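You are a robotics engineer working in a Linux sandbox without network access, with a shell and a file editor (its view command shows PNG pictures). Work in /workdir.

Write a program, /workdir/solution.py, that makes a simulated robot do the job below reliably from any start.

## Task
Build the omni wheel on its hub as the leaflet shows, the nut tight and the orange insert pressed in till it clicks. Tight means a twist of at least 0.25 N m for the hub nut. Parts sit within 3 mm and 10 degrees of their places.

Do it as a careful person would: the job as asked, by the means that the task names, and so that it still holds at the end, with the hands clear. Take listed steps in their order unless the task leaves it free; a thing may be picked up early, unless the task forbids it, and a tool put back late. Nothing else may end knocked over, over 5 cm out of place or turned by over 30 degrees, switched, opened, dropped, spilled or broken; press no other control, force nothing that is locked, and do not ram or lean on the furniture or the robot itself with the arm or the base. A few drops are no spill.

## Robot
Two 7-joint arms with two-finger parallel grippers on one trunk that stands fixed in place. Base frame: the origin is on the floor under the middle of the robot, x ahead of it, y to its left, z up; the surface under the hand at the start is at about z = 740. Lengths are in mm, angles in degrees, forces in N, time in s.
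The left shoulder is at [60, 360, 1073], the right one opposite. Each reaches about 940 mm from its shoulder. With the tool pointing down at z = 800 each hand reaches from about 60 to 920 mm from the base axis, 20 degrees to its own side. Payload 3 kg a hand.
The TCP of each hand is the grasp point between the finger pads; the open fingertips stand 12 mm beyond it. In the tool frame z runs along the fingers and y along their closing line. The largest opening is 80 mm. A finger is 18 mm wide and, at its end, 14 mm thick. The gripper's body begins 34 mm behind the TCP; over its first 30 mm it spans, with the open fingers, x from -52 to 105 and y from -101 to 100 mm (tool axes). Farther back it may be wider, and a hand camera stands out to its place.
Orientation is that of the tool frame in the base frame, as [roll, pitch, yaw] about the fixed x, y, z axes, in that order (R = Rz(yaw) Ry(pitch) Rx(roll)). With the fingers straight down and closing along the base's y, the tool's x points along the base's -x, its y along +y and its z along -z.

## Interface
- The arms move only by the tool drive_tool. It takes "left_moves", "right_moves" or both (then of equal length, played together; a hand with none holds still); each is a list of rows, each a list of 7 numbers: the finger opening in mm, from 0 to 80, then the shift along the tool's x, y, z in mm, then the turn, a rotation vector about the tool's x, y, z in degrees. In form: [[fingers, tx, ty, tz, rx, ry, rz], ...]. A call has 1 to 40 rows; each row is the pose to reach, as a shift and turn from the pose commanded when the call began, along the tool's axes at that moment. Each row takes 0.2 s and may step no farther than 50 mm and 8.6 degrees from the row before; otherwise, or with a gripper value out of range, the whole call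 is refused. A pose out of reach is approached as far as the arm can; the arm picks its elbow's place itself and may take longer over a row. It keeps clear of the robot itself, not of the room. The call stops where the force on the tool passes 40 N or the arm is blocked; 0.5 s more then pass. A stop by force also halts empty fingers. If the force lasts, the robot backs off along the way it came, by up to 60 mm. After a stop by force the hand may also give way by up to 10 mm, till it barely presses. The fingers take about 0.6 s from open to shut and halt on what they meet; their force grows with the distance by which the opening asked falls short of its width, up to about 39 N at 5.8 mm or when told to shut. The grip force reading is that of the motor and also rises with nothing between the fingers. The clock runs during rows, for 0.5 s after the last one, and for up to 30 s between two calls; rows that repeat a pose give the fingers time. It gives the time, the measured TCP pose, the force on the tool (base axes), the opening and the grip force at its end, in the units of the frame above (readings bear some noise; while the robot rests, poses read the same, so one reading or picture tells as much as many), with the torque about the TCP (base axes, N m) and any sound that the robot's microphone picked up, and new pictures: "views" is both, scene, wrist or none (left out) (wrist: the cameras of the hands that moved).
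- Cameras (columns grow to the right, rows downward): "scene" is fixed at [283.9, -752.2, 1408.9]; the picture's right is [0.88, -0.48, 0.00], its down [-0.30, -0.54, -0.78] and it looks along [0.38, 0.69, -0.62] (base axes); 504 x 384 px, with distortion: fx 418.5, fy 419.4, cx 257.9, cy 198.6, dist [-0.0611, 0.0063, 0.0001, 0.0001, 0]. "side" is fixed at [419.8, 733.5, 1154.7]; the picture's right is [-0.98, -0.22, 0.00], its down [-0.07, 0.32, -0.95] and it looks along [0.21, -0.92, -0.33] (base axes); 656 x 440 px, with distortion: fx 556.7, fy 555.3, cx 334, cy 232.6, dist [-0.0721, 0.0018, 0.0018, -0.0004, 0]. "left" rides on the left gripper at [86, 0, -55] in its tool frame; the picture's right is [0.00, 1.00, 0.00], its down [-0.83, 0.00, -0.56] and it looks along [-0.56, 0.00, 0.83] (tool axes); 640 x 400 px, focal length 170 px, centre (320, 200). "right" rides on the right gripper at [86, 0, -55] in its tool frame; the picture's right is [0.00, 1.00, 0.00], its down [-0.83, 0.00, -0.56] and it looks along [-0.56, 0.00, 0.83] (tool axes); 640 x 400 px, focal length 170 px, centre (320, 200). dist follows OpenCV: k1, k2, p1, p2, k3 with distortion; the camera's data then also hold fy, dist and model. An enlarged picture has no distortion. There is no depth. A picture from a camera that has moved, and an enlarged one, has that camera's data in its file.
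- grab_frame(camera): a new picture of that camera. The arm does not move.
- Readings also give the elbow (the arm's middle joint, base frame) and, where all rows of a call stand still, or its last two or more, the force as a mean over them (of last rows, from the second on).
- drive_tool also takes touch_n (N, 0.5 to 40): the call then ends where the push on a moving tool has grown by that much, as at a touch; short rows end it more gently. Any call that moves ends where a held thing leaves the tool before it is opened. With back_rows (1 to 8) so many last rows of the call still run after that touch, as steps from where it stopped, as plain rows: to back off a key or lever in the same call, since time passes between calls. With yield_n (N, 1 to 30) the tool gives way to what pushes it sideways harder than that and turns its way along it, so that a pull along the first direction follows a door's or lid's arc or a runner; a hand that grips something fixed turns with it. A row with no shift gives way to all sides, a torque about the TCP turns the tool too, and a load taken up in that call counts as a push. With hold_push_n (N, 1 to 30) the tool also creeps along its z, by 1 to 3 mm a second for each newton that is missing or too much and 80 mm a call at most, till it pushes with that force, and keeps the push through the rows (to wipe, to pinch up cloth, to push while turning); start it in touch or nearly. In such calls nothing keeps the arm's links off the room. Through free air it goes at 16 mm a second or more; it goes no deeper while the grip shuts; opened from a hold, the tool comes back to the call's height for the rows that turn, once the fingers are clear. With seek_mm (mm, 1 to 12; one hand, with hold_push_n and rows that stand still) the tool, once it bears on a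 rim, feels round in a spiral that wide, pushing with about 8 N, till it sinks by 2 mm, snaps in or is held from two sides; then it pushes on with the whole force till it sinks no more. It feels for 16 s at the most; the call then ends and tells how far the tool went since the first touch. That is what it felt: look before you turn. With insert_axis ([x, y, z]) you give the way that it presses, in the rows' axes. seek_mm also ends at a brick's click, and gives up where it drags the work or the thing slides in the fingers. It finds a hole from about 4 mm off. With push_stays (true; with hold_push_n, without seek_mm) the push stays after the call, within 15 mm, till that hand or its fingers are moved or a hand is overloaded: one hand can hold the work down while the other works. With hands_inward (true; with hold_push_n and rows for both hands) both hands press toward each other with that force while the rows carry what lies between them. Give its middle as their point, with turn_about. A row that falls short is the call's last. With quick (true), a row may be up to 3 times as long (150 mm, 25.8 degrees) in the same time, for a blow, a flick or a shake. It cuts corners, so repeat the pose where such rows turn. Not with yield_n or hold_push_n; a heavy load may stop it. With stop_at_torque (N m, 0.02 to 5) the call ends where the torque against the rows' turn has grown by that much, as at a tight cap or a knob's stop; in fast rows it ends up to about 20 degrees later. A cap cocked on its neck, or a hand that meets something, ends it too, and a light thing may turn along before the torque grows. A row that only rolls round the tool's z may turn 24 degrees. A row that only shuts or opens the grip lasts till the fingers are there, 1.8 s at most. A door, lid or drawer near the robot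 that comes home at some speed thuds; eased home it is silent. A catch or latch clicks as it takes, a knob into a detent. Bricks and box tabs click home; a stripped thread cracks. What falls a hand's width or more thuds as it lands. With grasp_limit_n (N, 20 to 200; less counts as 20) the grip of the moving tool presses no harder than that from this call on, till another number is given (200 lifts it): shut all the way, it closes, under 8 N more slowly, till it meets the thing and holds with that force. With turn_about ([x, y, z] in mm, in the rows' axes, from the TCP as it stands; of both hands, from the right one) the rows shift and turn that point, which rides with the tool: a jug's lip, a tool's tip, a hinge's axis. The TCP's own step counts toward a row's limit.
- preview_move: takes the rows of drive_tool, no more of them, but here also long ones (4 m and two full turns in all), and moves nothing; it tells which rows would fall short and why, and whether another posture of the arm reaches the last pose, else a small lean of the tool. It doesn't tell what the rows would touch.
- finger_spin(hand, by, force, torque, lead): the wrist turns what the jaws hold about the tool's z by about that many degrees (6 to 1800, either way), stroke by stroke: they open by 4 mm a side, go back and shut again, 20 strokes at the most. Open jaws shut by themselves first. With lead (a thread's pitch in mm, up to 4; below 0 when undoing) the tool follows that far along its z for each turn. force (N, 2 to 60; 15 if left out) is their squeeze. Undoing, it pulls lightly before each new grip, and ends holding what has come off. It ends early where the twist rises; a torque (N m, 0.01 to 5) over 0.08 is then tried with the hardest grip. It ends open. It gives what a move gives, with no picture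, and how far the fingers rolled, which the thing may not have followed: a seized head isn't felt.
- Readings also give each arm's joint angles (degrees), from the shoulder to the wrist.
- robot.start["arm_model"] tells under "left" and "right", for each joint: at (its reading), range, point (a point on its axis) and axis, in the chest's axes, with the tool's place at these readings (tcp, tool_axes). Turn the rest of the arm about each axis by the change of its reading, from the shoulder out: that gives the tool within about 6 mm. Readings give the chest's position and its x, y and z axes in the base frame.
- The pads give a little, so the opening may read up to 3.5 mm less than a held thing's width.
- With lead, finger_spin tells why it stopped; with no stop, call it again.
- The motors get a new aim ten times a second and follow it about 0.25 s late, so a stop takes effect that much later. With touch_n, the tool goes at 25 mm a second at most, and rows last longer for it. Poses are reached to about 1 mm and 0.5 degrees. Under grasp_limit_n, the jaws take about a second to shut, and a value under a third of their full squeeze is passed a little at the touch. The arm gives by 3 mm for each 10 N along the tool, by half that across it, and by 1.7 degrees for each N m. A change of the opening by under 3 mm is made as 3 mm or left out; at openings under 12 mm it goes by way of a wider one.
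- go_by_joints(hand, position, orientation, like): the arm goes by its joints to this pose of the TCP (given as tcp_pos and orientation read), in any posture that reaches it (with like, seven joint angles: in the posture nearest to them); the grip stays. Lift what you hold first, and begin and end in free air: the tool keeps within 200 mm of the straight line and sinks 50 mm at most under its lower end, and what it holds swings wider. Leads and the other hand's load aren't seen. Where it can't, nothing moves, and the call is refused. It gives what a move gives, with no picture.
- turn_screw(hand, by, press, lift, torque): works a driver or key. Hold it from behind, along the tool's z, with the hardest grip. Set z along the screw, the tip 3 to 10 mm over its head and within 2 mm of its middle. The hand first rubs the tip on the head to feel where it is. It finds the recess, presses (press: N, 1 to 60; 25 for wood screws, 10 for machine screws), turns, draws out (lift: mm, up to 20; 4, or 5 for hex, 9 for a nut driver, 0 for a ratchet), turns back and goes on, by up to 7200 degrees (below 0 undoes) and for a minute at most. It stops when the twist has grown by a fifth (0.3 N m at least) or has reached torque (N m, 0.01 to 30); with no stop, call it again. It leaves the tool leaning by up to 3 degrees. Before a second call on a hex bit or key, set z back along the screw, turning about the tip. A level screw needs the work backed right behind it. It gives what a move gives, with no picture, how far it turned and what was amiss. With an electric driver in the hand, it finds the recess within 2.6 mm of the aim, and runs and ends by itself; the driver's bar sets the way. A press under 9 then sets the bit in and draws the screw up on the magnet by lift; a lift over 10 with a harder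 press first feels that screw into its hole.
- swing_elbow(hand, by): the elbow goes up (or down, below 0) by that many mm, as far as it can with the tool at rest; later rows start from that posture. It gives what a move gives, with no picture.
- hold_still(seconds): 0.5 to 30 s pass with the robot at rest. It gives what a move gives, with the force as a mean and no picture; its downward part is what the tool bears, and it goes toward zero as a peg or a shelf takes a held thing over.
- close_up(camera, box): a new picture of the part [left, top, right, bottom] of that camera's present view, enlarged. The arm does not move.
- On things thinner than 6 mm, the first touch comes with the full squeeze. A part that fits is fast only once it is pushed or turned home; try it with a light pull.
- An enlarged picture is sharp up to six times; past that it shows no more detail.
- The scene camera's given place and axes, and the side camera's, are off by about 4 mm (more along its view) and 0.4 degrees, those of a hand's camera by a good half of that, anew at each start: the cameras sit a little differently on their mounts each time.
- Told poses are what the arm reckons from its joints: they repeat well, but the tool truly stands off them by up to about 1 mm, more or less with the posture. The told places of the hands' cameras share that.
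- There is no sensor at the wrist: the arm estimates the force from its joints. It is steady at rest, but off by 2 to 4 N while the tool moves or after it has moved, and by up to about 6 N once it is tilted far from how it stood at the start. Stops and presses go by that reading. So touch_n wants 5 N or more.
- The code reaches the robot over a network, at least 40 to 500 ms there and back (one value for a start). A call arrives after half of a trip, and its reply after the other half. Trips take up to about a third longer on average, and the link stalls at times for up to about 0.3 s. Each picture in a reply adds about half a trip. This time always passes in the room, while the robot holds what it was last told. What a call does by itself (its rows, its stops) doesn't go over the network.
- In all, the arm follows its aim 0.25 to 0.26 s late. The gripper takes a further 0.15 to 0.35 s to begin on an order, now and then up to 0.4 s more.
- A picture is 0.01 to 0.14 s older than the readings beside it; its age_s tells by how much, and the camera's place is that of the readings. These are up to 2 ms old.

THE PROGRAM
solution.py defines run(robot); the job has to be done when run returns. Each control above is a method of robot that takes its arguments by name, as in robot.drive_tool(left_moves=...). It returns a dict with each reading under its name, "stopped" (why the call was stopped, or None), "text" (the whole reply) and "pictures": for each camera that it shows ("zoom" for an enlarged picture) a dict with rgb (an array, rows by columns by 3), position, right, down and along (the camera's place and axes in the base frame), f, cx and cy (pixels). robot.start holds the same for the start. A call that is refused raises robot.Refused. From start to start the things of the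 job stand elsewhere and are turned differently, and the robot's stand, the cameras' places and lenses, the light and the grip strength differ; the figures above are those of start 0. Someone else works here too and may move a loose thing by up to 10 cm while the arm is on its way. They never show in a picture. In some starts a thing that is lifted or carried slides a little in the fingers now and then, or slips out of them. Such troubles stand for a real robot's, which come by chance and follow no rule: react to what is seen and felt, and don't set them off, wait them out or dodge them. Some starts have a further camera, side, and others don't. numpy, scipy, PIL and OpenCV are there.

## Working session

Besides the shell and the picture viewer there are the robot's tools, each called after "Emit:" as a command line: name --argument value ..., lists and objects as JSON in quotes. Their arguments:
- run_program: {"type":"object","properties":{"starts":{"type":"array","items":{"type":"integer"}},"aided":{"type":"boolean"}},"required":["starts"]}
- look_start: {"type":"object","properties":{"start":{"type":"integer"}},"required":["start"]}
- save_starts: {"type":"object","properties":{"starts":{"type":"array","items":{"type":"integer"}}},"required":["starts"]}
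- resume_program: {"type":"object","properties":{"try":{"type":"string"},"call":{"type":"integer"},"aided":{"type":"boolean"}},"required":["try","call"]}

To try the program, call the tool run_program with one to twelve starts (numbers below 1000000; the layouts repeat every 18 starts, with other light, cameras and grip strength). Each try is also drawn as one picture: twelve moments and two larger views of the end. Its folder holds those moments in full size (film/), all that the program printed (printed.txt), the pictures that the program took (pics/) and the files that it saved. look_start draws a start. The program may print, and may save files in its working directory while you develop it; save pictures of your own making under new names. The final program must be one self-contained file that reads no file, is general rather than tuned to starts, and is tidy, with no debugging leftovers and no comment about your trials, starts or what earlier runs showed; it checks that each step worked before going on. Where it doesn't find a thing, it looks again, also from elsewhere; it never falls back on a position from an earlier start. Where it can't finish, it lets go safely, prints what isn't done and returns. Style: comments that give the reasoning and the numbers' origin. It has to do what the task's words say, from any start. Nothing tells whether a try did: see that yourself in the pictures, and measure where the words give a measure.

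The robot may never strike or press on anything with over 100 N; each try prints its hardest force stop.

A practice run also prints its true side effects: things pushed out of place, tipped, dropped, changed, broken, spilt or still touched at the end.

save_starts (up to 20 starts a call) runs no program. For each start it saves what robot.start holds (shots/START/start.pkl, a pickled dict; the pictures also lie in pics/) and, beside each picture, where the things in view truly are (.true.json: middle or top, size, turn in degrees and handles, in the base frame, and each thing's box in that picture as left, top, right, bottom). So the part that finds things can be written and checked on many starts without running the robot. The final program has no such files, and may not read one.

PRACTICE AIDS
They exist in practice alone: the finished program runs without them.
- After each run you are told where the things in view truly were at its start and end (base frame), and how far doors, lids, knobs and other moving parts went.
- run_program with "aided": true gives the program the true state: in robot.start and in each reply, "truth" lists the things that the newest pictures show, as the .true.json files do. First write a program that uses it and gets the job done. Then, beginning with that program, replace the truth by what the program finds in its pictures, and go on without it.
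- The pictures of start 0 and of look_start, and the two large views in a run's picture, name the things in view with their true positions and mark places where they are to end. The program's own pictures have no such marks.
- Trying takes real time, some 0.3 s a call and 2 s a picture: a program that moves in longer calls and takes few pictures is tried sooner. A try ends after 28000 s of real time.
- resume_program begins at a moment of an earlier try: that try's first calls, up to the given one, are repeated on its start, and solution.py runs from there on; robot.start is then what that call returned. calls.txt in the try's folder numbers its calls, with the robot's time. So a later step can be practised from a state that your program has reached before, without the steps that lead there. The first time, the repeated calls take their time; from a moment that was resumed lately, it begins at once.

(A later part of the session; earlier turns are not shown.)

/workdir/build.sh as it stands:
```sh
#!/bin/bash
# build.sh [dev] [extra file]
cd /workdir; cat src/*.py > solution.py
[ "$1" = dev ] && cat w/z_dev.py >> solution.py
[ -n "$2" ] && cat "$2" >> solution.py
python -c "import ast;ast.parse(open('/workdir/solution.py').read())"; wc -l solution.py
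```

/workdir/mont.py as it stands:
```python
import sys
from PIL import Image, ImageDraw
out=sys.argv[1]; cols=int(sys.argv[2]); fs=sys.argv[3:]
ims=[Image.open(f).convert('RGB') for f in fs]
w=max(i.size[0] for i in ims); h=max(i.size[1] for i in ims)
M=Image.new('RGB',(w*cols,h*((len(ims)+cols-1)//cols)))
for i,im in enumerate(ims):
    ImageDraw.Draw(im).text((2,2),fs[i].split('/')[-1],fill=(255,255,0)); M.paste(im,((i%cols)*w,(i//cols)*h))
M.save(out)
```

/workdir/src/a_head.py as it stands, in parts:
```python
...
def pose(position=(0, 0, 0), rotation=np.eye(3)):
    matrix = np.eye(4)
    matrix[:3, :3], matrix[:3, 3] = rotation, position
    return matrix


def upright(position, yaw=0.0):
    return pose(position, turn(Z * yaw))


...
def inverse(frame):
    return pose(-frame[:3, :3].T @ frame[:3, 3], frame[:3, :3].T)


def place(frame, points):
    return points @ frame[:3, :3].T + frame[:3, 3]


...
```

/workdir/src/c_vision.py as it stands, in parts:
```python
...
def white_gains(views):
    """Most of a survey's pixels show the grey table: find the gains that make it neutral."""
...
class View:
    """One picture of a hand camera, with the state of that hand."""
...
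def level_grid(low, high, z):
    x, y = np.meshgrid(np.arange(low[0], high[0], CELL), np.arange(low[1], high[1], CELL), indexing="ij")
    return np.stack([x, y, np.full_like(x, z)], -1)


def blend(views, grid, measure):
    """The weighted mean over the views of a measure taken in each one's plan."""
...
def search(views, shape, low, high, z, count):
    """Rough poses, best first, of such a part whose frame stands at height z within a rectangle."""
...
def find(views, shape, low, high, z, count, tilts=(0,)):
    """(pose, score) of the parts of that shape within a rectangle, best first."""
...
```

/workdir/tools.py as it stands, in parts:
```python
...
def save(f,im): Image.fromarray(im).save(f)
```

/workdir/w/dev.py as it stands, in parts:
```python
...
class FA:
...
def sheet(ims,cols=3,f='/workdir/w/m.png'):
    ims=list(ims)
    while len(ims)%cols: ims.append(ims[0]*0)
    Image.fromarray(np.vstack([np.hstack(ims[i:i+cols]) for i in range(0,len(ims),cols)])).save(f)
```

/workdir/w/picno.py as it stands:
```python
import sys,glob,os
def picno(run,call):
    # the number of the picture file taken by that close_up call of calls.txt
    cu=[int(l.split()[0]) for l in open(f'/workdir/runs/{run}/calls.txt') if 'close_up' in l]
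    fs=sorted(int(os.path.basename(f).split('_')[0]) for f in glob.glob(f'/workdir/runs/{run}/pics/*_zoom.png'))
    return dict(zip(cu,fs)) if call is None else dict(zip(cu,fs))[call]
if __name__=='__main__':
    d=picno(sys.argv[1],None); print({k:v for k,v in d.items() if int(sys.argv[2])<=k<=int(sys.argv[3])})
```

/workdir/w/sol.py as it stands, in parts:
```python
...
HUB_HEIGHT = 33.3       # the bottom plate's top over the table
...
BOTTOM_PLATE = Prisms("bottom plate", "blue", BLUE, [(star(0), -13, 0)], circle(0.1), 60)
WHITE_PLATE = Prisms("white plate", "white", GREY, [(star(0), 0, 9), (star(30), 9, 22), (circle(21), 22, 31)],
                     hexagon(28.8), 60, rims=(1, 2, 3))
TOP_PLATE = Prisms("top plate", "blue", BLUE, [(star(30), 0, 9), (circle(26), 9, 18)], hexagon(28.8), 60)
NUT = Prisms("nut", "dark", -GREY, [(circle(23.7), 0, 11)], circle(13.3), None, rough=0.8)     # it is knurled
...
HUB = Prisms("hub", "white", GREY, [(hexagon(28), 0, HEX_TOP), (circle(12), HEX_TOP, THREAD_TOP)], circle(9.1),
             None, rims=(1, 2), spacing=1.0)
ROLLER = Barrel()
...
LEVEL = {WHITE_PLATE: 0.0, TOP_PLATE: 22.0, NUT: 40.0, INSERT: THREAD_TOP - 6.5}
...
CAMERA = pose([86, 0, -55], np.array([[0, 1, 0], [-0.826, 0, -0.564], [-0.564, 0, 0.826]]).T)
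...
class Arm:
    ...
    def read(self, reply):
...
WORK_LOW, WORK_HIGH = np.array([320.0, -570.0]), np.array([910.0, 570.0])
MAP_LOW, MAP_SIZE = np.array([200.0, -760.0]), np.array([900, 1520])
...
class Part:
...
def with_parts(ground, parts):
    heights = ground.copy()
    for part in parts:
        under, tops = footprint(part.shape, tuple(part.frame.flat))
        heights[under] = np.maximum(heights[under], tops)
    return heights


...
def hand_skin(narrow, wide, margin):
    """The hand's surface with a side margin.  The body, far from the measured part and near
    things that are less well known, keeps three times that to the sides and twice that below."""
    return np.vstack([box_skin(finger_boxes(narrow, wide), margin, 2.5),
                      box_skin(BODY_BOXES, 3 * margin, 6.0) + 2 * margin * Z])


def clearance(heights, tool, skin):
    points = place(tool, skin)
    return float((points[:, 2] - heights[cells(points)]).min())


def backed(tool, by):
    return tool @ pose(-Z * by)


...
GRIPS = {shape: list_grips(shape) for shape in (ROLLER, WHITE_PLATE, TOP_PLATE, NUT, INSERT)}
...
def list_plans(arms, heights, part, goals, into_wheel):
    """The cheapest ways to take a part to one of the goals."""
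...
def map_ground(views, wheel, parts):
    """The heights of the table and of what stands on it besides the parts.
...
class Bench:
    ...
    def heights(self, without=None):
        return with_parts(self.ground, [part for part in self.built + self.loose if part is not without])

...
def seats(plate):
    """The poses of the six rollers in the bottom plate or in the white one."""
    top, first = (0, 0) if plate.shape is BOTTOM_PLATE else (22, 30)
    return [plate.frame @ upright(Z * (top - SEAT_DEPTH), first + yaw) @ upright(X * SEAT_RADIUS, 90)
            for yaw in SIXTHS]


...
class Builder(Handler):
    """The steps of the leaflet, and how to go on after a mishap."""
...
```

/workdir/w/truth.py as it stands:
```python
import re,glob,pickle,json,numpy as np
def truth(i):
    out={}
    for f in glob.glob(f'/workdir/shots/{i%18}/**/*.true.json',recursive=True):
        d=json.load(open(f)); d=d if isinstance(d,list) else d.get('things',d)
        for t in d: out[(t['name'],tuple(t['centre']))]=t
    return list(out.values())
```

View /workdir/runs/034_start133/film.png

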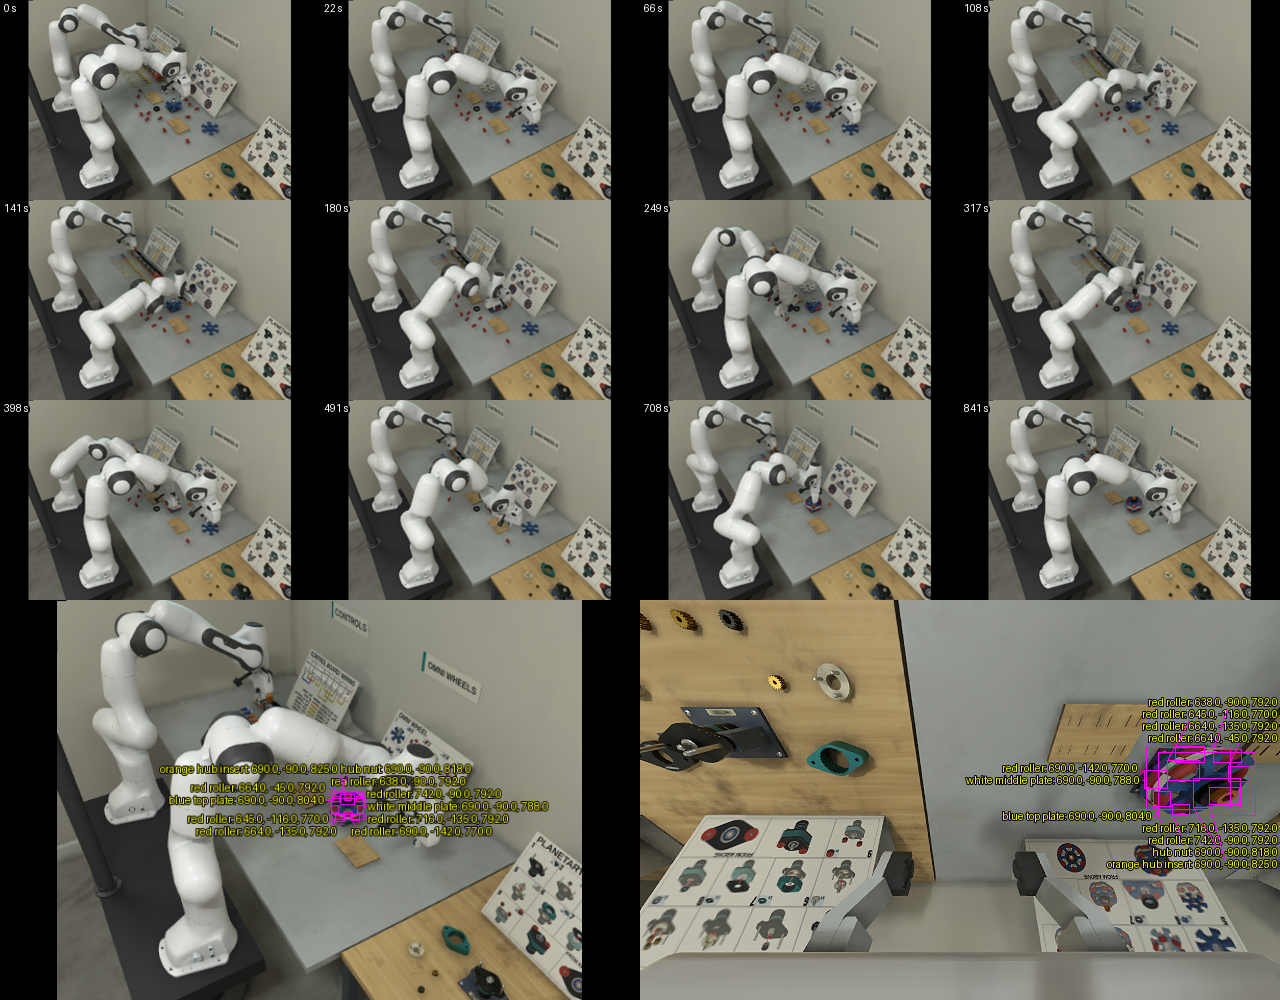

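```bash
cd /workdir; awk '{printf "%s:%s:%s ", $1,$2,substr($4,1,5)} END {print ""}' runs/034_start133/calls.txt | tr ' ' '\n' | awk -F: '$2>480 && $2<660' | tr '\n' ' '; echo; ls runs/034_start133/pics | head -8; cat w/t_plan.py | head -50
```

```text
292:481.5:drive 293:483.1:drive 294:484.9:drive 295:485.1:close 296:485.4:previ 297:490.8:drive 298:493.1:drive 299:493.2:close 300:494.1:drive 301:495.8:drive 302:497.8:drive 303:499.4:drive 304:503.5:drive 305:503.6:close 306:503.9:close 307:504.9:drive 308:505.8:drive 309:508.2:drive 310:509.9:drive 311:511.7:drive 312:511.8:close 313:512.1:previ 314:515.8:drive 315:515.9:close 316:516.9:drive 317:518.5:drive 318:520.5:drive 319:522.2:drive 320:526.8:drive 321:526.9:close 322:527.2:close 323:528.3:drive 324:529.2:drive 325:531.6:drive 326:533.0:drive 327:535.0:drive 328:535.1:close 329:536.1:previ 330:537.9:drive 331:538.1:close 332:542.3:drive 333:542.4:close 334:543.4:drive 335:545.0:drive 336:547.0:drive 337:549.2:drive 338:553.2:drive 339:553.4:close 340:555.1:drive 341:555.9:drive 342:556.8:drive 343:557.6:drive 344:558.4:drive 345:562.8:drive 346:562.9:close 347:563.8:drive 348:564.7:drive 349:565.5:drive 350:566.3:drive 351:567.3:drive 352:568.1:drive 353:568.9:drive 354:569.9:drive 355:571.1:drive 356:571.2:close 357:572.2:drive 358:573.1:drive 359:573.9:drive 360:574.7:drive 361:575.5:drive 362:576.4:drive 363:578.6:drive 364:578.7:close 365:581.0:drive 366:582.6:drive 367:583.4:drive 368:583.6:close 369:585.5:drive 370:586.3:drive 371:588.8:drive 372:588.9:close 373:594.4:drive 374:595.2:drive 375:595.4:close 376:598.6:drive 377:598.7:close 378:601.2:drive 379:601.4:close 380:603.9:drive 381:604.0:close 382:606.9:drive 383:607.0:close 384:609.6:drive 385:609.7:close 386:612.2:drive 387:612.5:close 388:615.4:drive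 389:619.3:drive 390:619.4:close 391:621.9:drive 392:622.1:close 393:624.6:drive 394:624.7:close 395:627.6:drive 396:627.8:close 397:630.4:drive 398:630.7:close 399:633.2:drive 400:633.4:close 401:636.3:drive 402:645.5:previ 403:649.9:drive 404:650.1:close 405:650.5:close 406:654.5:drive 407:654.6:close 408:655.6:drive 409:657.3:drive 410:658.1:drive 
000_left.json
000_left.png
000_right.json
000_right.png
000_scene.json
000_scene.png
000_side.json
000_side.png
from t_map import *
import sol
S={s.name:s for s in GRIPS}
class R0:
    def __init__(s,i): s.start=pickle.load(open(f'/workdir/shots/{i}/start.pkl','rb'))
def desc(p):
    ax=p.grip.held[:3,0]; return f"{p.arm.side[0]}{p.cost:.1f}"
class Sim(Builder):
    def choose(s,plans): return min(plans,key=lambda p:p.cost,default=None)
    def pick(s,plan): s.loose.remove(plan.part); plan.arm.load=plan.part; s.last=plan
    def set_down(s,arm):
        p=arm.load; print(f"[aside {p.shape.name} {p.frame[:2,3].round()} {desc(s.last)} {'' if s.last.grip.final else 'nf'}]",end=' '); p.frame=s.last.goal; s.loose.append(p); s.moved.append(p.frame); arm.load=None
    def do(s,shape,goals):
        plan=s.plan_for(shape,goals); s.pick(plan); plan.arm.load=None; s.built.append(Part(shape,plan.goal)); print((shape.name[0].upper() if shape is not ROLLER else '')+desc(plan),end=' ')
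    def seat_roller(s): s.do(ROLLER,[shifted(x,Z*3.5) for x in s.empty_seats()]); s.built[-1].frame=shifted(s.built[-1].frame,-Z*3.5)
    def mount_plate(s,shape): s.do(shape,[s.wheel@pose(Z*LEVEL[shape])])
    def mount_nut(s): s.mount_plate(NUT)
    def mount_insert(s): s.mount_plate(INSERT)
for i in map(int,sys.argv[1:]):
    t0=time.time(); wheel,parts,g=scene(i); b=Sim(R0(i)); b.wheel=wheel; b.table=740.; b.built=[Part(HUB,wheel),Part(BOTTOM_PLATE,wheel)]
    b.loose=[Part(S[n],f.copy()) for n,f in parts]
    b.ground=with_leaflet(g,15+max(p.middle[0]+p.shape.radius for p in b.loose),740.)
    print(i,end=': ')
    try:
        b.clear_around()
        b.build()
    except Trouble as e: print('TROUBLE',e,[ (p.shape.name,p.frame[:2,3]) for p in b.loose][:3],[s[:2,3]-wheel[:2,3] for s in b.empty_seats()])
    print('t',round(time.time()-t0))
```

```bash
cd /workdir/w; cat > t_133.py <<'E'
from dev import *
import json,os
run=sys.argv[1]
fs=sorted(glob.glob(f'/workdir/runs/{run}/pics/*_zoom.json'))
def load(f,arms):
    j=json.load(open(f)); j['rgb']=np.array(Image.open(f[:-4]+'png').convert('RGB'))
    a=FA('x'); a.width=80; a.pose=np.eye(4); v=View(j,a); v.tool=v.told@inverse(CAMERA)
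    v.arm=arms['left' if v.tool[1,3]>0 else 'right']; return v
arms={s:FA(s) for s in('left','right')}
A=[load(f,arms) for f in fs]
S=[v for v in A if abs(v.tool[2,3]-970)<3 and v.tool[2,2]<-0.999]
print(len(S))
ims=[]
for k in range(0,len(S)-11,12):
    V=S[k:k+12]
    if k==0:
        for a in arms.values(): a.white=white_gains([v for v in V if v.arm is a])
        wheel=max((f for f,_ in find(V,BOTTOM_PLATE,WORK_LOW,WORK_HIGH,765,4)),key=lambda f:f[2,3]); wheel[2,3]=773
    parts=[Part(s,f) for s in GRIPS for f,_ in find(V,s,WORK_LOW,WORK_HIGH,742-s.bottom,14 if s is ROLLER else 2)]
    print([(p.shape.name,p.frame[:3,3].round(1).tolist()) for p in parts if p.shape is not ROLLER])
    g=map_ground(V,wheel,parts)
    grid=level_grid(MAP_LOW,MAP_LOW+MAP_SIZE,747)
    im=np.clip(blend(V,grid,lambda i:i)*130,0,255).astype(np.uint8); im=cv2.resize(im,None,fx=2,fy=2)
    for t,c in((744,(0,255,0)),(780,(255,0,255))):
        cv2.drawContours(im,cv2.findContours((g>t).astype(np.uint8),cv2.RETR_LIST,cv2.CHAIN_APPROX_SIMPLE)[0],-1,c,1)
    ims.append(im[150:750,300:1250][::-1,::-1])
    pickle.dump((wheel,[(p.shape.name,p.frame) for p in parts],g),open(f'/workdir/w/g_{run}_{k}.pkl','wb'))
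sheet(ims,2)
E
python t_133.py 034_start133
```

```text
24
[('white plate', [772.1, 135.7, 739.8]), ('top plate', [785.0, -400.4, 742.3]), ('top plate', [688.1, -88.6, 764.1]), ('nut', [572.4, -41.5, 738.0]), ('insert', [807.8, -126.9, 739.3])]
[('nut', [572.6, -41.6, 738.6]), ('insert', [807.7, -127.2, 739.7])]
```

View /workdir/w/m.png

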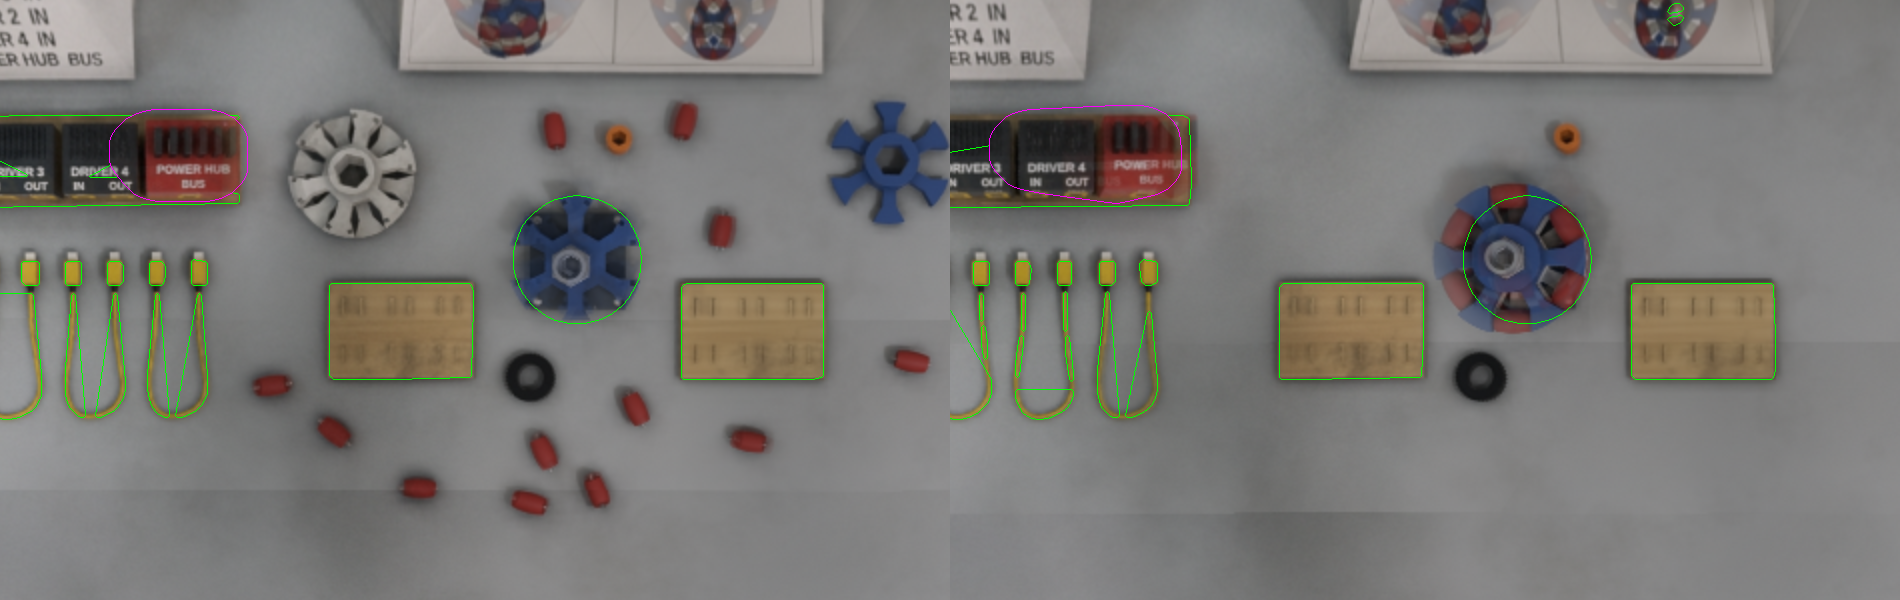

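```bash
cd /workdir; python - <<'E'
import re,glob,collections,numpy as np
D=collections.defaultdict(list)
for f in sorted(glob.glob('runs/02[4-9]_*/log.txt')+glob.glob('runs/03[0-2]_*/log.txt')):
    t=open(f).read()
    m=re.search(r'\] wheel \[\s*(\S+)\s+(\S+)\s+([\d.]+)',t)
    if not m: continue
    table=float(m[3])-33.3; D['table'].append(table-740)
    for name,x,y,z in re.findall(r'PICK (nut|insert|white plate|top plate|roller) \w+ c\S+ w\S+ o\S+ \[\s*(\S+)\s+(\S+)\s+([\d.]+)',t):
        d=float(z)-table-(10 if name=='roller' else 0)
        if d<5: D[name].append(d)
for k,v in D.items(): print(k,len(v),np.percentile(v,[0,5,50,95,100]).round(2))
E
cd w; cat > t_nutz.py <<'E'
from dev import *
class R0:
    start=pickle.load(open('/workdir/shots/7/start.pkl','rb'))
wheel,parts,g=pickle.load(open('g_034_start133_0.pkl','rb'))
b=Builder(R0()); b.wheel=wheel; b.table=wheel[2,3]-HUB_HEIGHT; b.ground=g
b.built=[Part(HUB,wheel),Part(BOTTOM_PLATE,wheel)]+[Part(s,wheel@pose(Z*LEVEL[s])) for s in (WHITE_PLATE,TOP_PLATE)]
b.built+=[Part(ROLLER,x) for p in b.built[1:3] for x in seats(p)]
f=[f for n,f in parts if n=='nut'][0]
for dz in (0,-1,-2,-2.1,-2.3,-3):
    p=Part(NUT,upright([*f[:2,3],b.table+dz])); P=list_plans(b.arms,b.heights(),p,[wheel@pose(Z*40)],True)
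    print(dz,len(P),min([q.cost for q in P],default=None))
E
python t_nutz.py
```

```text
table 67 [-1.11 -0.81 -0.24  0.17  0.56]
roller 560 [-3.65 -1.67 -0.03  1.75  3.41]
white plate 51 [-1.7  -0.76 -0.06  0.97  1.39]
top plate 50 [-2.17 -0.83  0.32  1.23  2.61]
nut 65 [-1.95 -1.07 -0.    1.17  1.51]
insert 83 [-1.61 -0.75  0.16  1.54  3.88]
0 32 0.09479131969972718
-1 32 0.5948035267309317
-2 32 1.844809630246534
-2.1 32 1.994809630246568
-2.3 0 None
-3 0 None
```

```bash
cd /workdir; python - <<'E'
import re,glob,collections,numpy as np
D=collections.defaultdict(list)
for f in sorted(glob.glob('runs/02[4-9]_*/log.txt')+glob.glob('runs/03[0-2]_*/log.txt')):
    t=open(f).read()
    m=re.search(r'\] wheel \[\s*(\S+)\s+(\S+)\s+([\d.]+)',t)
    if not m: continue
    table=float(m[3])-33.3
    for name,z,sc,z2 in re.findall(r'PICK (nut|insert|white plate|top plate|roller) \w+ c\S+ w\S+ o\S+ \[\s*\S+\s+\S+\s+([\d.]+).*\n.*fit \1 (\S+) \[\s*\S+\s+\S+\s+([\d.]+)',t):
        o=table+(10 if name=='roller' else 0)
        if float(z)-o<5 and float(sc)>.45: D[name].append((float(z)-o,float(z2)-o))
for k,v in D.items():
    v=np.array(v); print(k,len(v),np.percentile(v[:,1],[0,1,5,50,95,99,100]).round(2),'slope',np.polyfit(v[:,0],v[:,1],1).round(2))
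v=np.array(D['roller']); print(v[np.argsort(v[:,0])][[0,1,2,3,4,5,-8,-7,-6,-5,-4,-3,-2,-1]].round(1).tolist())
E
grep -h "TROUBLE" runs/03[01]_*/log.txt | cut -c15- | sed 's/[0-9.]\+ mm/N mm/' | sort | uniq -c
```

```text
roller 560 [-1.51 -1.28 -0.95 -0.25  0.63  0.9   2.75] slope [ 0.17 -0.21]
white plate 49 [-0.82 -0.69 -0.37  0.07  0.6   1.08  1.25] slope [0.34 0.11]
top plate 50 [-1.18 -1.03 -0.44  0.15  0.57  0.68  0.73] slope [0.   0.05]
nut 61 [-1.58 -1.34 -0.76  0.3   1.01  1.16  1.27] slope [0.38 0.26]
insert 82 [-1.81 -1.73 -1.42  0.4   1.55  1.89  2.22] slope [0.27 0.01]
[[-3.7, -1.3], [-3.3, -0.4], [-3.0, -0.1], [-2.8, 0.4], [-2.7, 0.7], [-2.5, -0.9], [2.9, 0.6], [3.0, -0.2], [3.1, 2.7], [3.2, -0.5], [3.3, 2.7], [3.3, -0.2], [3.4, 0.2], [3.4, 0.2]]
      1 TROUBLE a roller does not lie right in its seat
      2 TROUBLE the fingers closed to N mm on the nut
      2 TROUBLE the fingers closed to N mm on the roller
      2 TROUBLE the nut is no longer where it was
      6 TROUBLE the nut slipped from the fingers
      1 TROUBLE the right hand did not arrive: stopped in row 2 (right hand): the held thing left the tool; the commanded pose is now the measured one
      1 TROUBLE the roller slipped from the fingers
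      1 TROUBLE the white plate is no longer where it was
      1 TROUBLE the white plate slipped from the fingers
```

```bash
cd /workdir/w; cat > t_retry.py <<'E'
import sys,glob,json,numpy as np
sys.path.insert(0,'/workdir/w')
from picno import picno
for run in sys.argv[1:]:
    d=picno(run,None); items=sorted(d.items())
    z=[json.load(open(f'/workdir/runs/{run}/pics/{n:03d}_zoom.json'))['position'] for c,n in items]
    hi=[i for i,p in enumerate(z) if abs(p[2]-1025)<4]
    starts=[i for i in hi if i-1 not in hi]
    for i in starts[1:]:
        print(run,[(items[k],np.round(z[k]).tolist()) for k in range(i-5,i+1)])
E
python t_retry.py 034_start126 034_start127
```

```text
034_start126 [((42, 54), [628.0, 30.0, 912.0]), ((44, 56), [701.0, 30.0, 923.0]), ((48, 61), [716.0, -24.0, 850.0]), ((54, 69), [672.0, -207.0, 925.0]), ((57, 73), [593.0, -24.0, 924.0]), ((59, 75), [342.0, -155.0, 1024.0])]
034_start127 [((137, 161), [809.0, -59.0, 866.0]), ((145, 170), [808.0, -59.0, 875.0]), ((150, 176), [392.0, 100.0, 872.0]), ((159, 186), [586.0, -48.0, 923.0]), ((161, 188), [682.0, 125.0, 924.0]), ((163, 190), [341.0, 155.0, 1024.0])]
```

```bash
cd /workdir; A=runs/034_start126/pics; B=runs/034_start127/pics; python mont.py w/m.png 3 $A/061_zoom.png $A/069_zoom.png $A/073_zoom.png $B/176_zoom.png $B/186_zoom.png $B/188_zoom.png; sed -n '45,55p' runs/034_start126/calls.txt | tr '\n' ';'; echo; sed -n '148,159p' runs/034_start127/calls.txt | tr '\n' ';'; cd w; python t_133.py 034_start126; cp m.png m126.png; python t_133.py 034_start127; cp m.png m127.png; cd ..; python mont.py w/m.png 3 $A/061_zoom.png $A/069_zoom.png $A/073_zoom.png $B/176_zoom.png $B/186_zoom.png $B/188_zoom.png
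```

```text
45 101.4 s drive_tool;46 101.6 s preview_move;47 106.5 s drive_tool;48 106.7 s close_up;49 108.6 s drive_tool;50 110.3 s drive_tool;51 111.7 s drive_tool;52 112.9 s drive_tool;53 116.7 s drive_tool;54 116.8 s close_up;55 122.3 s drive_tool;
148 213.9 s preview_move;149 218.2 s drive_tool;150 218.3 s close_up;151 219.1 s drive_tool;152 220.7 s drive_tool;153 222.6 s drive_tool;154 223.6 s drive_tool;155 225.2 s drive_tool;156 226.5 s drive_tool;157 227.9 s drive_tool;158 231.8 s drive_tool;159 231.9 s close_up;24
[('white plate', [754.6, 70.9, 740.4]), ('top plate', [765.6, -334.2, 740.2]), ('top plate', [689.6, -88.4, 763.7]), ('nut', [517.2, -296.4, 740.0]), ('insert', [810.6, -62.4, 742.4])]
[('white plate', [754.3, 71.0, 740.6]), ('top plate', [765.9, -334.5, 739.2]), ('top plate', [689.2, -88.6, 762.5]), ('nut', [517.5, -296.6, 739.3]), ('insert', [810.7, -62.8, 742.1])]
24
[('white plate', [776.4, 163.0, 741.7]), ('top plate', [767.9, -164.5, 739.6]), ('top plate', [688.3, 6.8, 762.8]), ('nut', [489.6, -70.6, 744.2]), ('insert', [525.1, -186.9, 739.8])]
[('white plate', [776.2, 163.2, 742.0]), ('top plate', [768.0, -164.5, 739.6]), ('nut', [492.5, -70.5, 740.0]), ('insert', [525.4, -187.1, 740.1])]
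```

View /workdir/w/m.png

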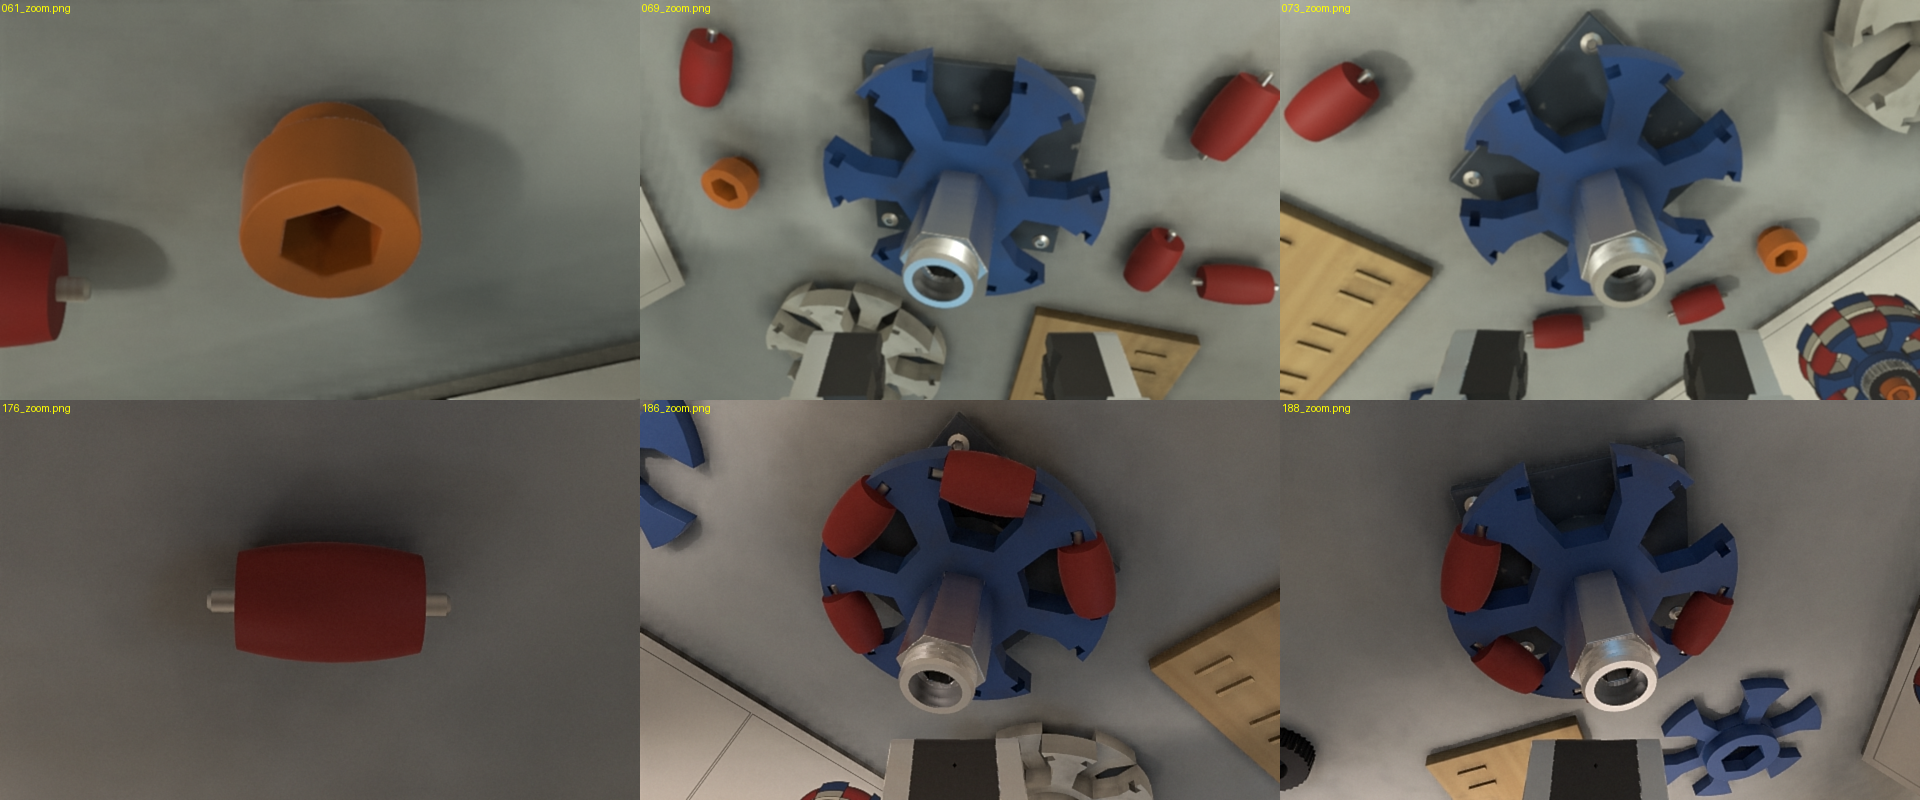

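View /workdir/w/m127.png

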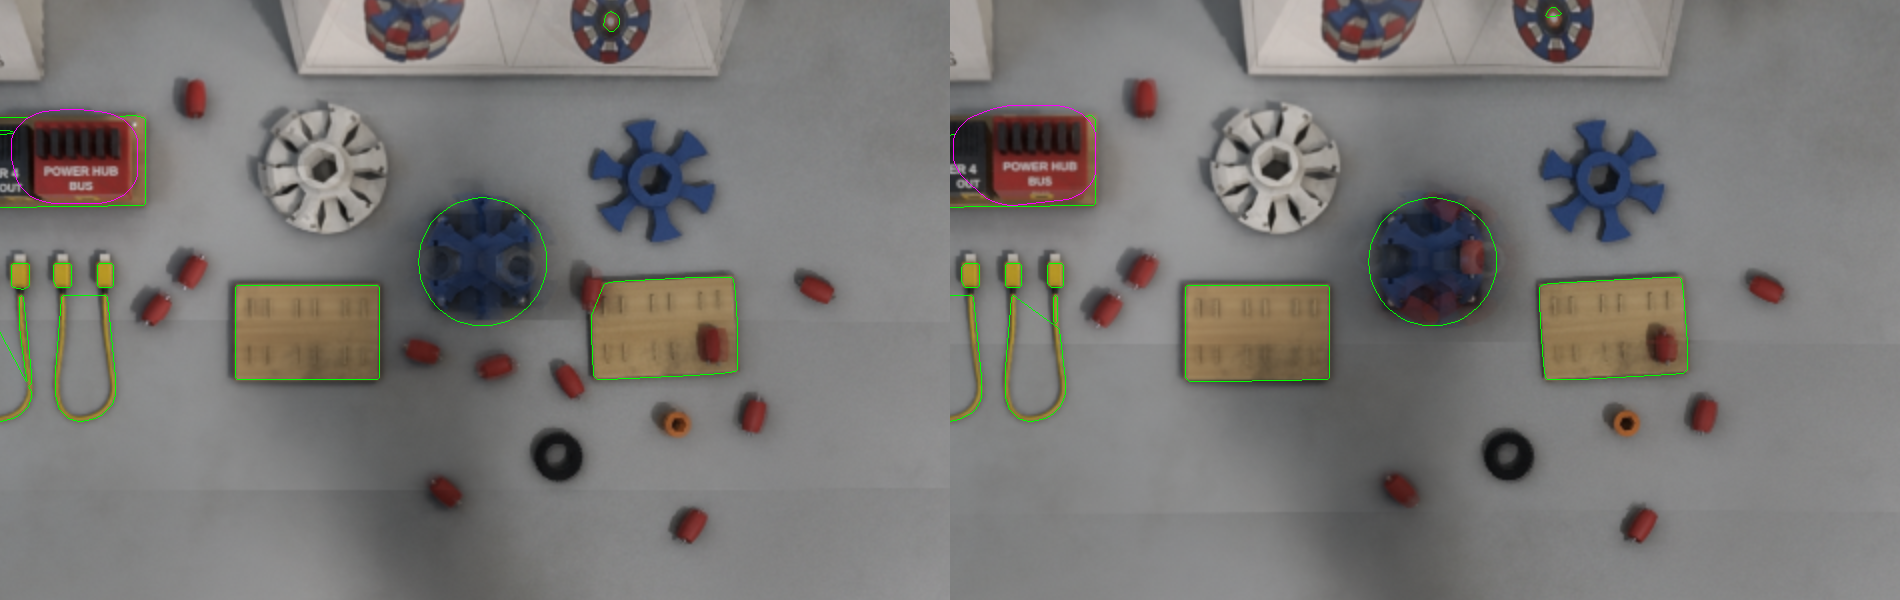

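```bash
cd /workdir; cat > solution.py <<'E'
def run(robot):
    print(robot.start["text"][:1100])
    for camera in ("side", "scene"):
        try:
            robot.grab_frame(camera=camera)
        except robot.Refused:
            pass
E
```

```text
(no output)
```

Emit:
resume_program --try "034_start126" --call 50

```text
start 126: the program ran to its end; ended at 111 s after 2 calls; force stops 0; side effects: om hub is still touched; picture: runs/035_start126/film.png
truly, at the start (base frame, mm): white middle plate middle [757.0, 72.0, 755.0], turned 104.0 degrees; blue top plate middle [766.0, -336.0, 749.0], turned -170.0 degrees; red roller middle [810.0, -124.0, 750.0], turned 154.0 degrees; red roller middle [638.0, 201.0, 750.0], turned -120.0 degrees; red roller middle [486.0, -174.0, 750.0], turned 107.0 degrees; red roller middle [595.0, -51.0, 750.0], turned -11.0 degrees; red roller middle [553.0, -44.0, 750.0], turned -81.0 degrees; red roller middle [540.0, -134.0, 750.0], turned -12.0 degrees; red roller middle [380.0, -25.0, 750.0], turned 75.0 degrees; red roller middle [752.0, -190.0, 750.0], turned 132.0 degrees; red roller middle [453.0, -9.0, 750.0], turned 72.0 degrees; red roller middle [551.0, -303.0, 750.0], turned -10.0 degrees; red roller middle [588.0, -130.0, 750.0], turned -15.0 degrees; red roller middle [446.0, -345.0, 750.0], turned -56.0 degrees; hub nut middle [518.0, -298.0, 745.0], turned -81.0 degrees; orange hub insert middle [813.0, -63.0, 749.0], turned -60.0 degrees
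truly, at the end (base frame, mm): white middle plate middle [757.0, 72.0, 755.0], turned 104.0 degrees; blue top plate middle [766.0, -336.0, 749.0], turned -170.0 degrees; red roller middle [810.0, -124.0, 750.0], turned 154.0 degrees; red roller middle [638.0, 201.0, 750.0], turned -120.0 degrees; red roller middle [486.0, -174.0, 750.0], turned 107.0 degrees; red roller middle [595.0, -51.0, 750.0], turned -11.0 degrees; red roller middle [553.0, -44.0, 750.0], turned -81.0 degrees; red roller middle [540.0, -134.0, 750.0], turned -12.0 degrees; red roller middle [380.0, -25.0, 750.0], turned 75.0 degrees; red roller middle [752.0, -190.0, 750.0], turned 132.0 degrees; red roller middle [453.0, -9.0, 750.0], turned 72.0 degrees; red roller middle [551.0, -303.0, 750.0], turned -10.0 degrees; red roller middle [588.0, -130.0, 750.0], turned -15.0 degrees; red roller middle [446.0, -345.0, 750.0], turned -56.0 degrees; hub nut middle [518.0, -298.0, 745.0], turned -81.0 degrees; orange hub insert middle [813.0, -63.0, 749.0], turned -60.0 degrees
time: 110.3
left_tcp_pos: [630.6, 499.7, 1001.5]
left_orientation: [180.0, -0.1, 179.9]
left_ft_force: [0.8, 0.1, -0.4]
left_torque: [-0.02, 0.34, -0.06]
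left_gripper_width: 80.0
left_grip_force: 0.2
left_joint angles: [-20.7, 11.0, 7.2, 115.1, -1.7, 54.1, -12.6]
left_elbow: [195.1, 400.2, 1368.1]
right_tcp_pos: [807.4, -64.7, 792.7]
right_orientation: [-179.9, 13.3, -166.5]
right_ft_force: [0.8, 0.1, 0.7]
right_torque: [0.08, 0.24, 0.1]
right_gripper_width: 36.7
right_grip_force: 0.1
right_joint angles: [19.4, 62.3, 3.6, 65.9, -7.8, 38.9, 12.7]
right_elbow: [357.9, -249.9, 1147.0]
right joints allow a turn about the tool's z of: [120.0, -240.0]
chest position: [0.1, -0.1, 1072.9]
chest axes: [[1.0, 0.0, 0.0001], [0.0, 1.0, 0.0], [-0.0001, 0.0, 1.0]]
stopped in row 5 (right hand): the force on the tool changed by as much as was asked; the commanded pose now lies on the row's line, as far along as the tool got
```

Emit:
resume_program --try "034_start127" --call 154

```text
start 127: the program ran to its end; ended at 224 s after 2 calls; force stops 1, the hardest at 41 N; side effects: om roller4 is still touched; picture: runs/036_start127/film.png
truly, at the start (base frame, mm): white middle plate middle [779.0, 166.0, 755.0], turned -20.0 degrees; blue top plate middle [767.0, -163.0, 749.0], turned -167.0 degrees; red roller middle [849.0, 297.0, 750.0], turned 89.0 degrees; red roller middle [599.0, 70.0, 750.0], turned 163.0 degrees; red roller middle [582.0, -5.0, 750.0], turned 15.0 degrees; red roller middle [458.0, 47.0, 750.0], turned -44.0 degrees; red roller middle [680.0, 300.0, 750.0], turned -121.0 degrees; red roller middle [642.0, 336.0, 750.0], turned 55.0 degrees; red roller middle [566.0, -80.0, 750.0], turned -59.0 degrees; red roller middle [657.0, -101.0, 758.0], turned -96.0 degrees; red roller middle [600.0, -222.0, 758.0], turned -87.0 degrees; red roller middle [658.0, -327.0, 750.0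], turned 155.0 degrees; red roller middle [422.0, -201.0, 750.0], turned 58.0 degrees; red roller middle [532.0, -264.0, 750.0], turned 76.0 degrees; hub nut middle [492.0, -68.0, 745.0], turned -34.0 degrees; orange hub insert middle [524.0, -185.0, 749.0], turned 66.0 degrees
truly, at the end (base frame, mm): white middle plate middle [779.0, 166.0, 755.0], turned -20.0 degrees; blue top plate middle [767.0, -163.0, 749.0], turned -167.0 degrees; red roller middle [849.0, 297.0, 750.0], turned 89.0 degrees; red roller middle [645.0, 37.0, 770.0], turned 150.0 degrees; red roller middle [645.0, -16.0, 770.0], turned 30.0 degrees; red roller middle [460.0, 44.0, 750.0], turned -45.0 degrees; red roller middle [680.0, 300.0, 750.0], turned -121.0 degrees; red roller middle [642.0, 336.0, 750.0], turned 55.0 degrees; red roller middle [735.0, -16.0, 770.0], turned -30.0 degrees; red roller middle [690.0, -42.0, 770.0], turned -90.0 degrees; red roller middle [600.0, -223.0, 758.0], turned -87.0 degrees; red roller middle [658.0, -327.0, 750.0], turned 155.0 degrees; red roller middle [422.0, -201.0, 750.0], turned 58.0 degrees; red roller middle [532.0, -264.0, 750.0], turned 76.0 degrees; hub nut middle [492.0, -68.0, 745.0], turned -34.0 degrees; orange hub insert middle [524.0, -185.0, 749.0], turned 66.0 degrees
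time: 223.6
left_tcp_pos: [459.3, 44.1, 770.9]
left_orientation: [179.7, 0.2, 136.2]
left_ft_force: [0.2, -2.5, 2.4]
left_mean force: [-1.55, -0.93, 4.52]
left_torque: [0.22, -0.01, -0.04]
left_gripper_width: 18.5
left_grip_force: 4.0
left_joint angles: [28.7, 28.0, 8.0, 133.5, -12.3, 19.0, 3.6]
left_elbow: [248.0, 244.2, 1314.0]
right_tcp_pos: [630.1, -500.7, 999.9]
right_orientation: [-180.0, -0.2, -180.0]
right_ft_force: [1.3, -1.4, -0.5]
right_mean force: [0.09, -1.89, 0.56]
right_torque: [0.23, 0.14, 0.0]
right_gripper_width: 35.0
right_grip_force: 0.1
right_joint angles: [-5.3, 11.2, -8.9, 115.1, 2.0, 54.0, -15.2]
right_elbow: [199.0, -386.1, 1367.2]
left joints allow a turn about the tool's z of: [250.0, -170.0]
chest position: [-0.2, 0.1, 1073.2]
chest axes: [[1.0, 0.0, 0.0001], [0.0, 1.0, -0.0001], [-0.0001, 0.0001, 1.0]]
stops so far: 1, the hardest at 41 N
stopped in row 1 (left hand): the force on the tool passed its limit at 41 N (the readings are from after the stop); the commanded pose is now the measured one
```

```bash
cd /workdir; ./build.sh; ls runs | tail -3; ls runs/035_*/pics runs/036_*/pics | tail -20
```

```text
1661 solution.py
034_start137
035_start126
036_start127
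runs/035_start126/pics:
066_side.json
066_side.png
067_scene.json
067_scene.png

runs/036_start127/pics:
182_side.json
182_side.png
183_scene.json
183_scene.png
```

```bash
cd /workdir/w; cat > t_touch.py <<'E'
from dev import *
T=pose([807.4,-64.7,792.7],Rotation.from_euler('xyz',[-179.9,13.3,-166.5],degrees=True).as_matrix())
wheel=upright([690,-90,773.3],30)
P=place(inverse(T),place(wheel,HUB.cloud)); top=P[HUB.cloud[:,2]>48.5]
print(top.min(0),top.max(0)); 
for x in range(70,135,5):
    m=(P[:,0]>=x)&(P[:,0]<x+5)
    if m.any(): k=P[m][:,2].argmin(); print(x,P[m][k].round(1))
H=with_parts(np.full(MAP_SIZE,740,np.float32),[Part(HUB,wheel),Part(BOTTOM_PLATE,wheel)])
for b in (0,8,16,24,30): print(b,clearance(H,backed(T,-b),hand_skin(23,37,0.8)))
print(T)
E
python t_touch.py; cd ..; python - <<'E'
from PIL import Image
import json,numpy as np
im=Image.open('runs/035_start126/pics/066_side.png'); j=json.load(open('runs/035_start126/pics/066_side.json'))
p=np.array([730,-80,820])-j['position']; R=np.array([j['right'],j['down'],j['along']]); q=R@p; u=j['f']*q[0]/q[2]+j['cx']; v=j['f']*q[1]/q[2]+j['cy']
im.crop((int(u-100),int(v-90),int(u+100),int(v+60))).resize((1200,900),Image.LANCZOS).save('w/m.png')
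E
```

```text
[ 98.28  -9.37 -59.21] [121.79  14.78 -53.29]
95 [100.    8.4 -54.1]
100 [105.   11.6 -55.2]
105 [110.   13.1 -56.4]
110 [115.   11.1 -57.6]
115 [120.    9.1 -58.8]
120 [121.8   1.2 -59.2]
125 [127.5   6.4 -50.9]
130 [130.1   6.3 -39.6]
0 -17.652216796401603
8 -24.19696990091495
16 -33.21315511920159
24 -40.99857424353172
30 -46.83763858677946
[[ -0.95  -0.23   0.22 807.4 ]
 [ -0.23   0.97   0.05 -64.7 ]
 [ -0.23  -0.    -0.97 792.7 ]
 [  0.     0.     0.     1.  ]]
```

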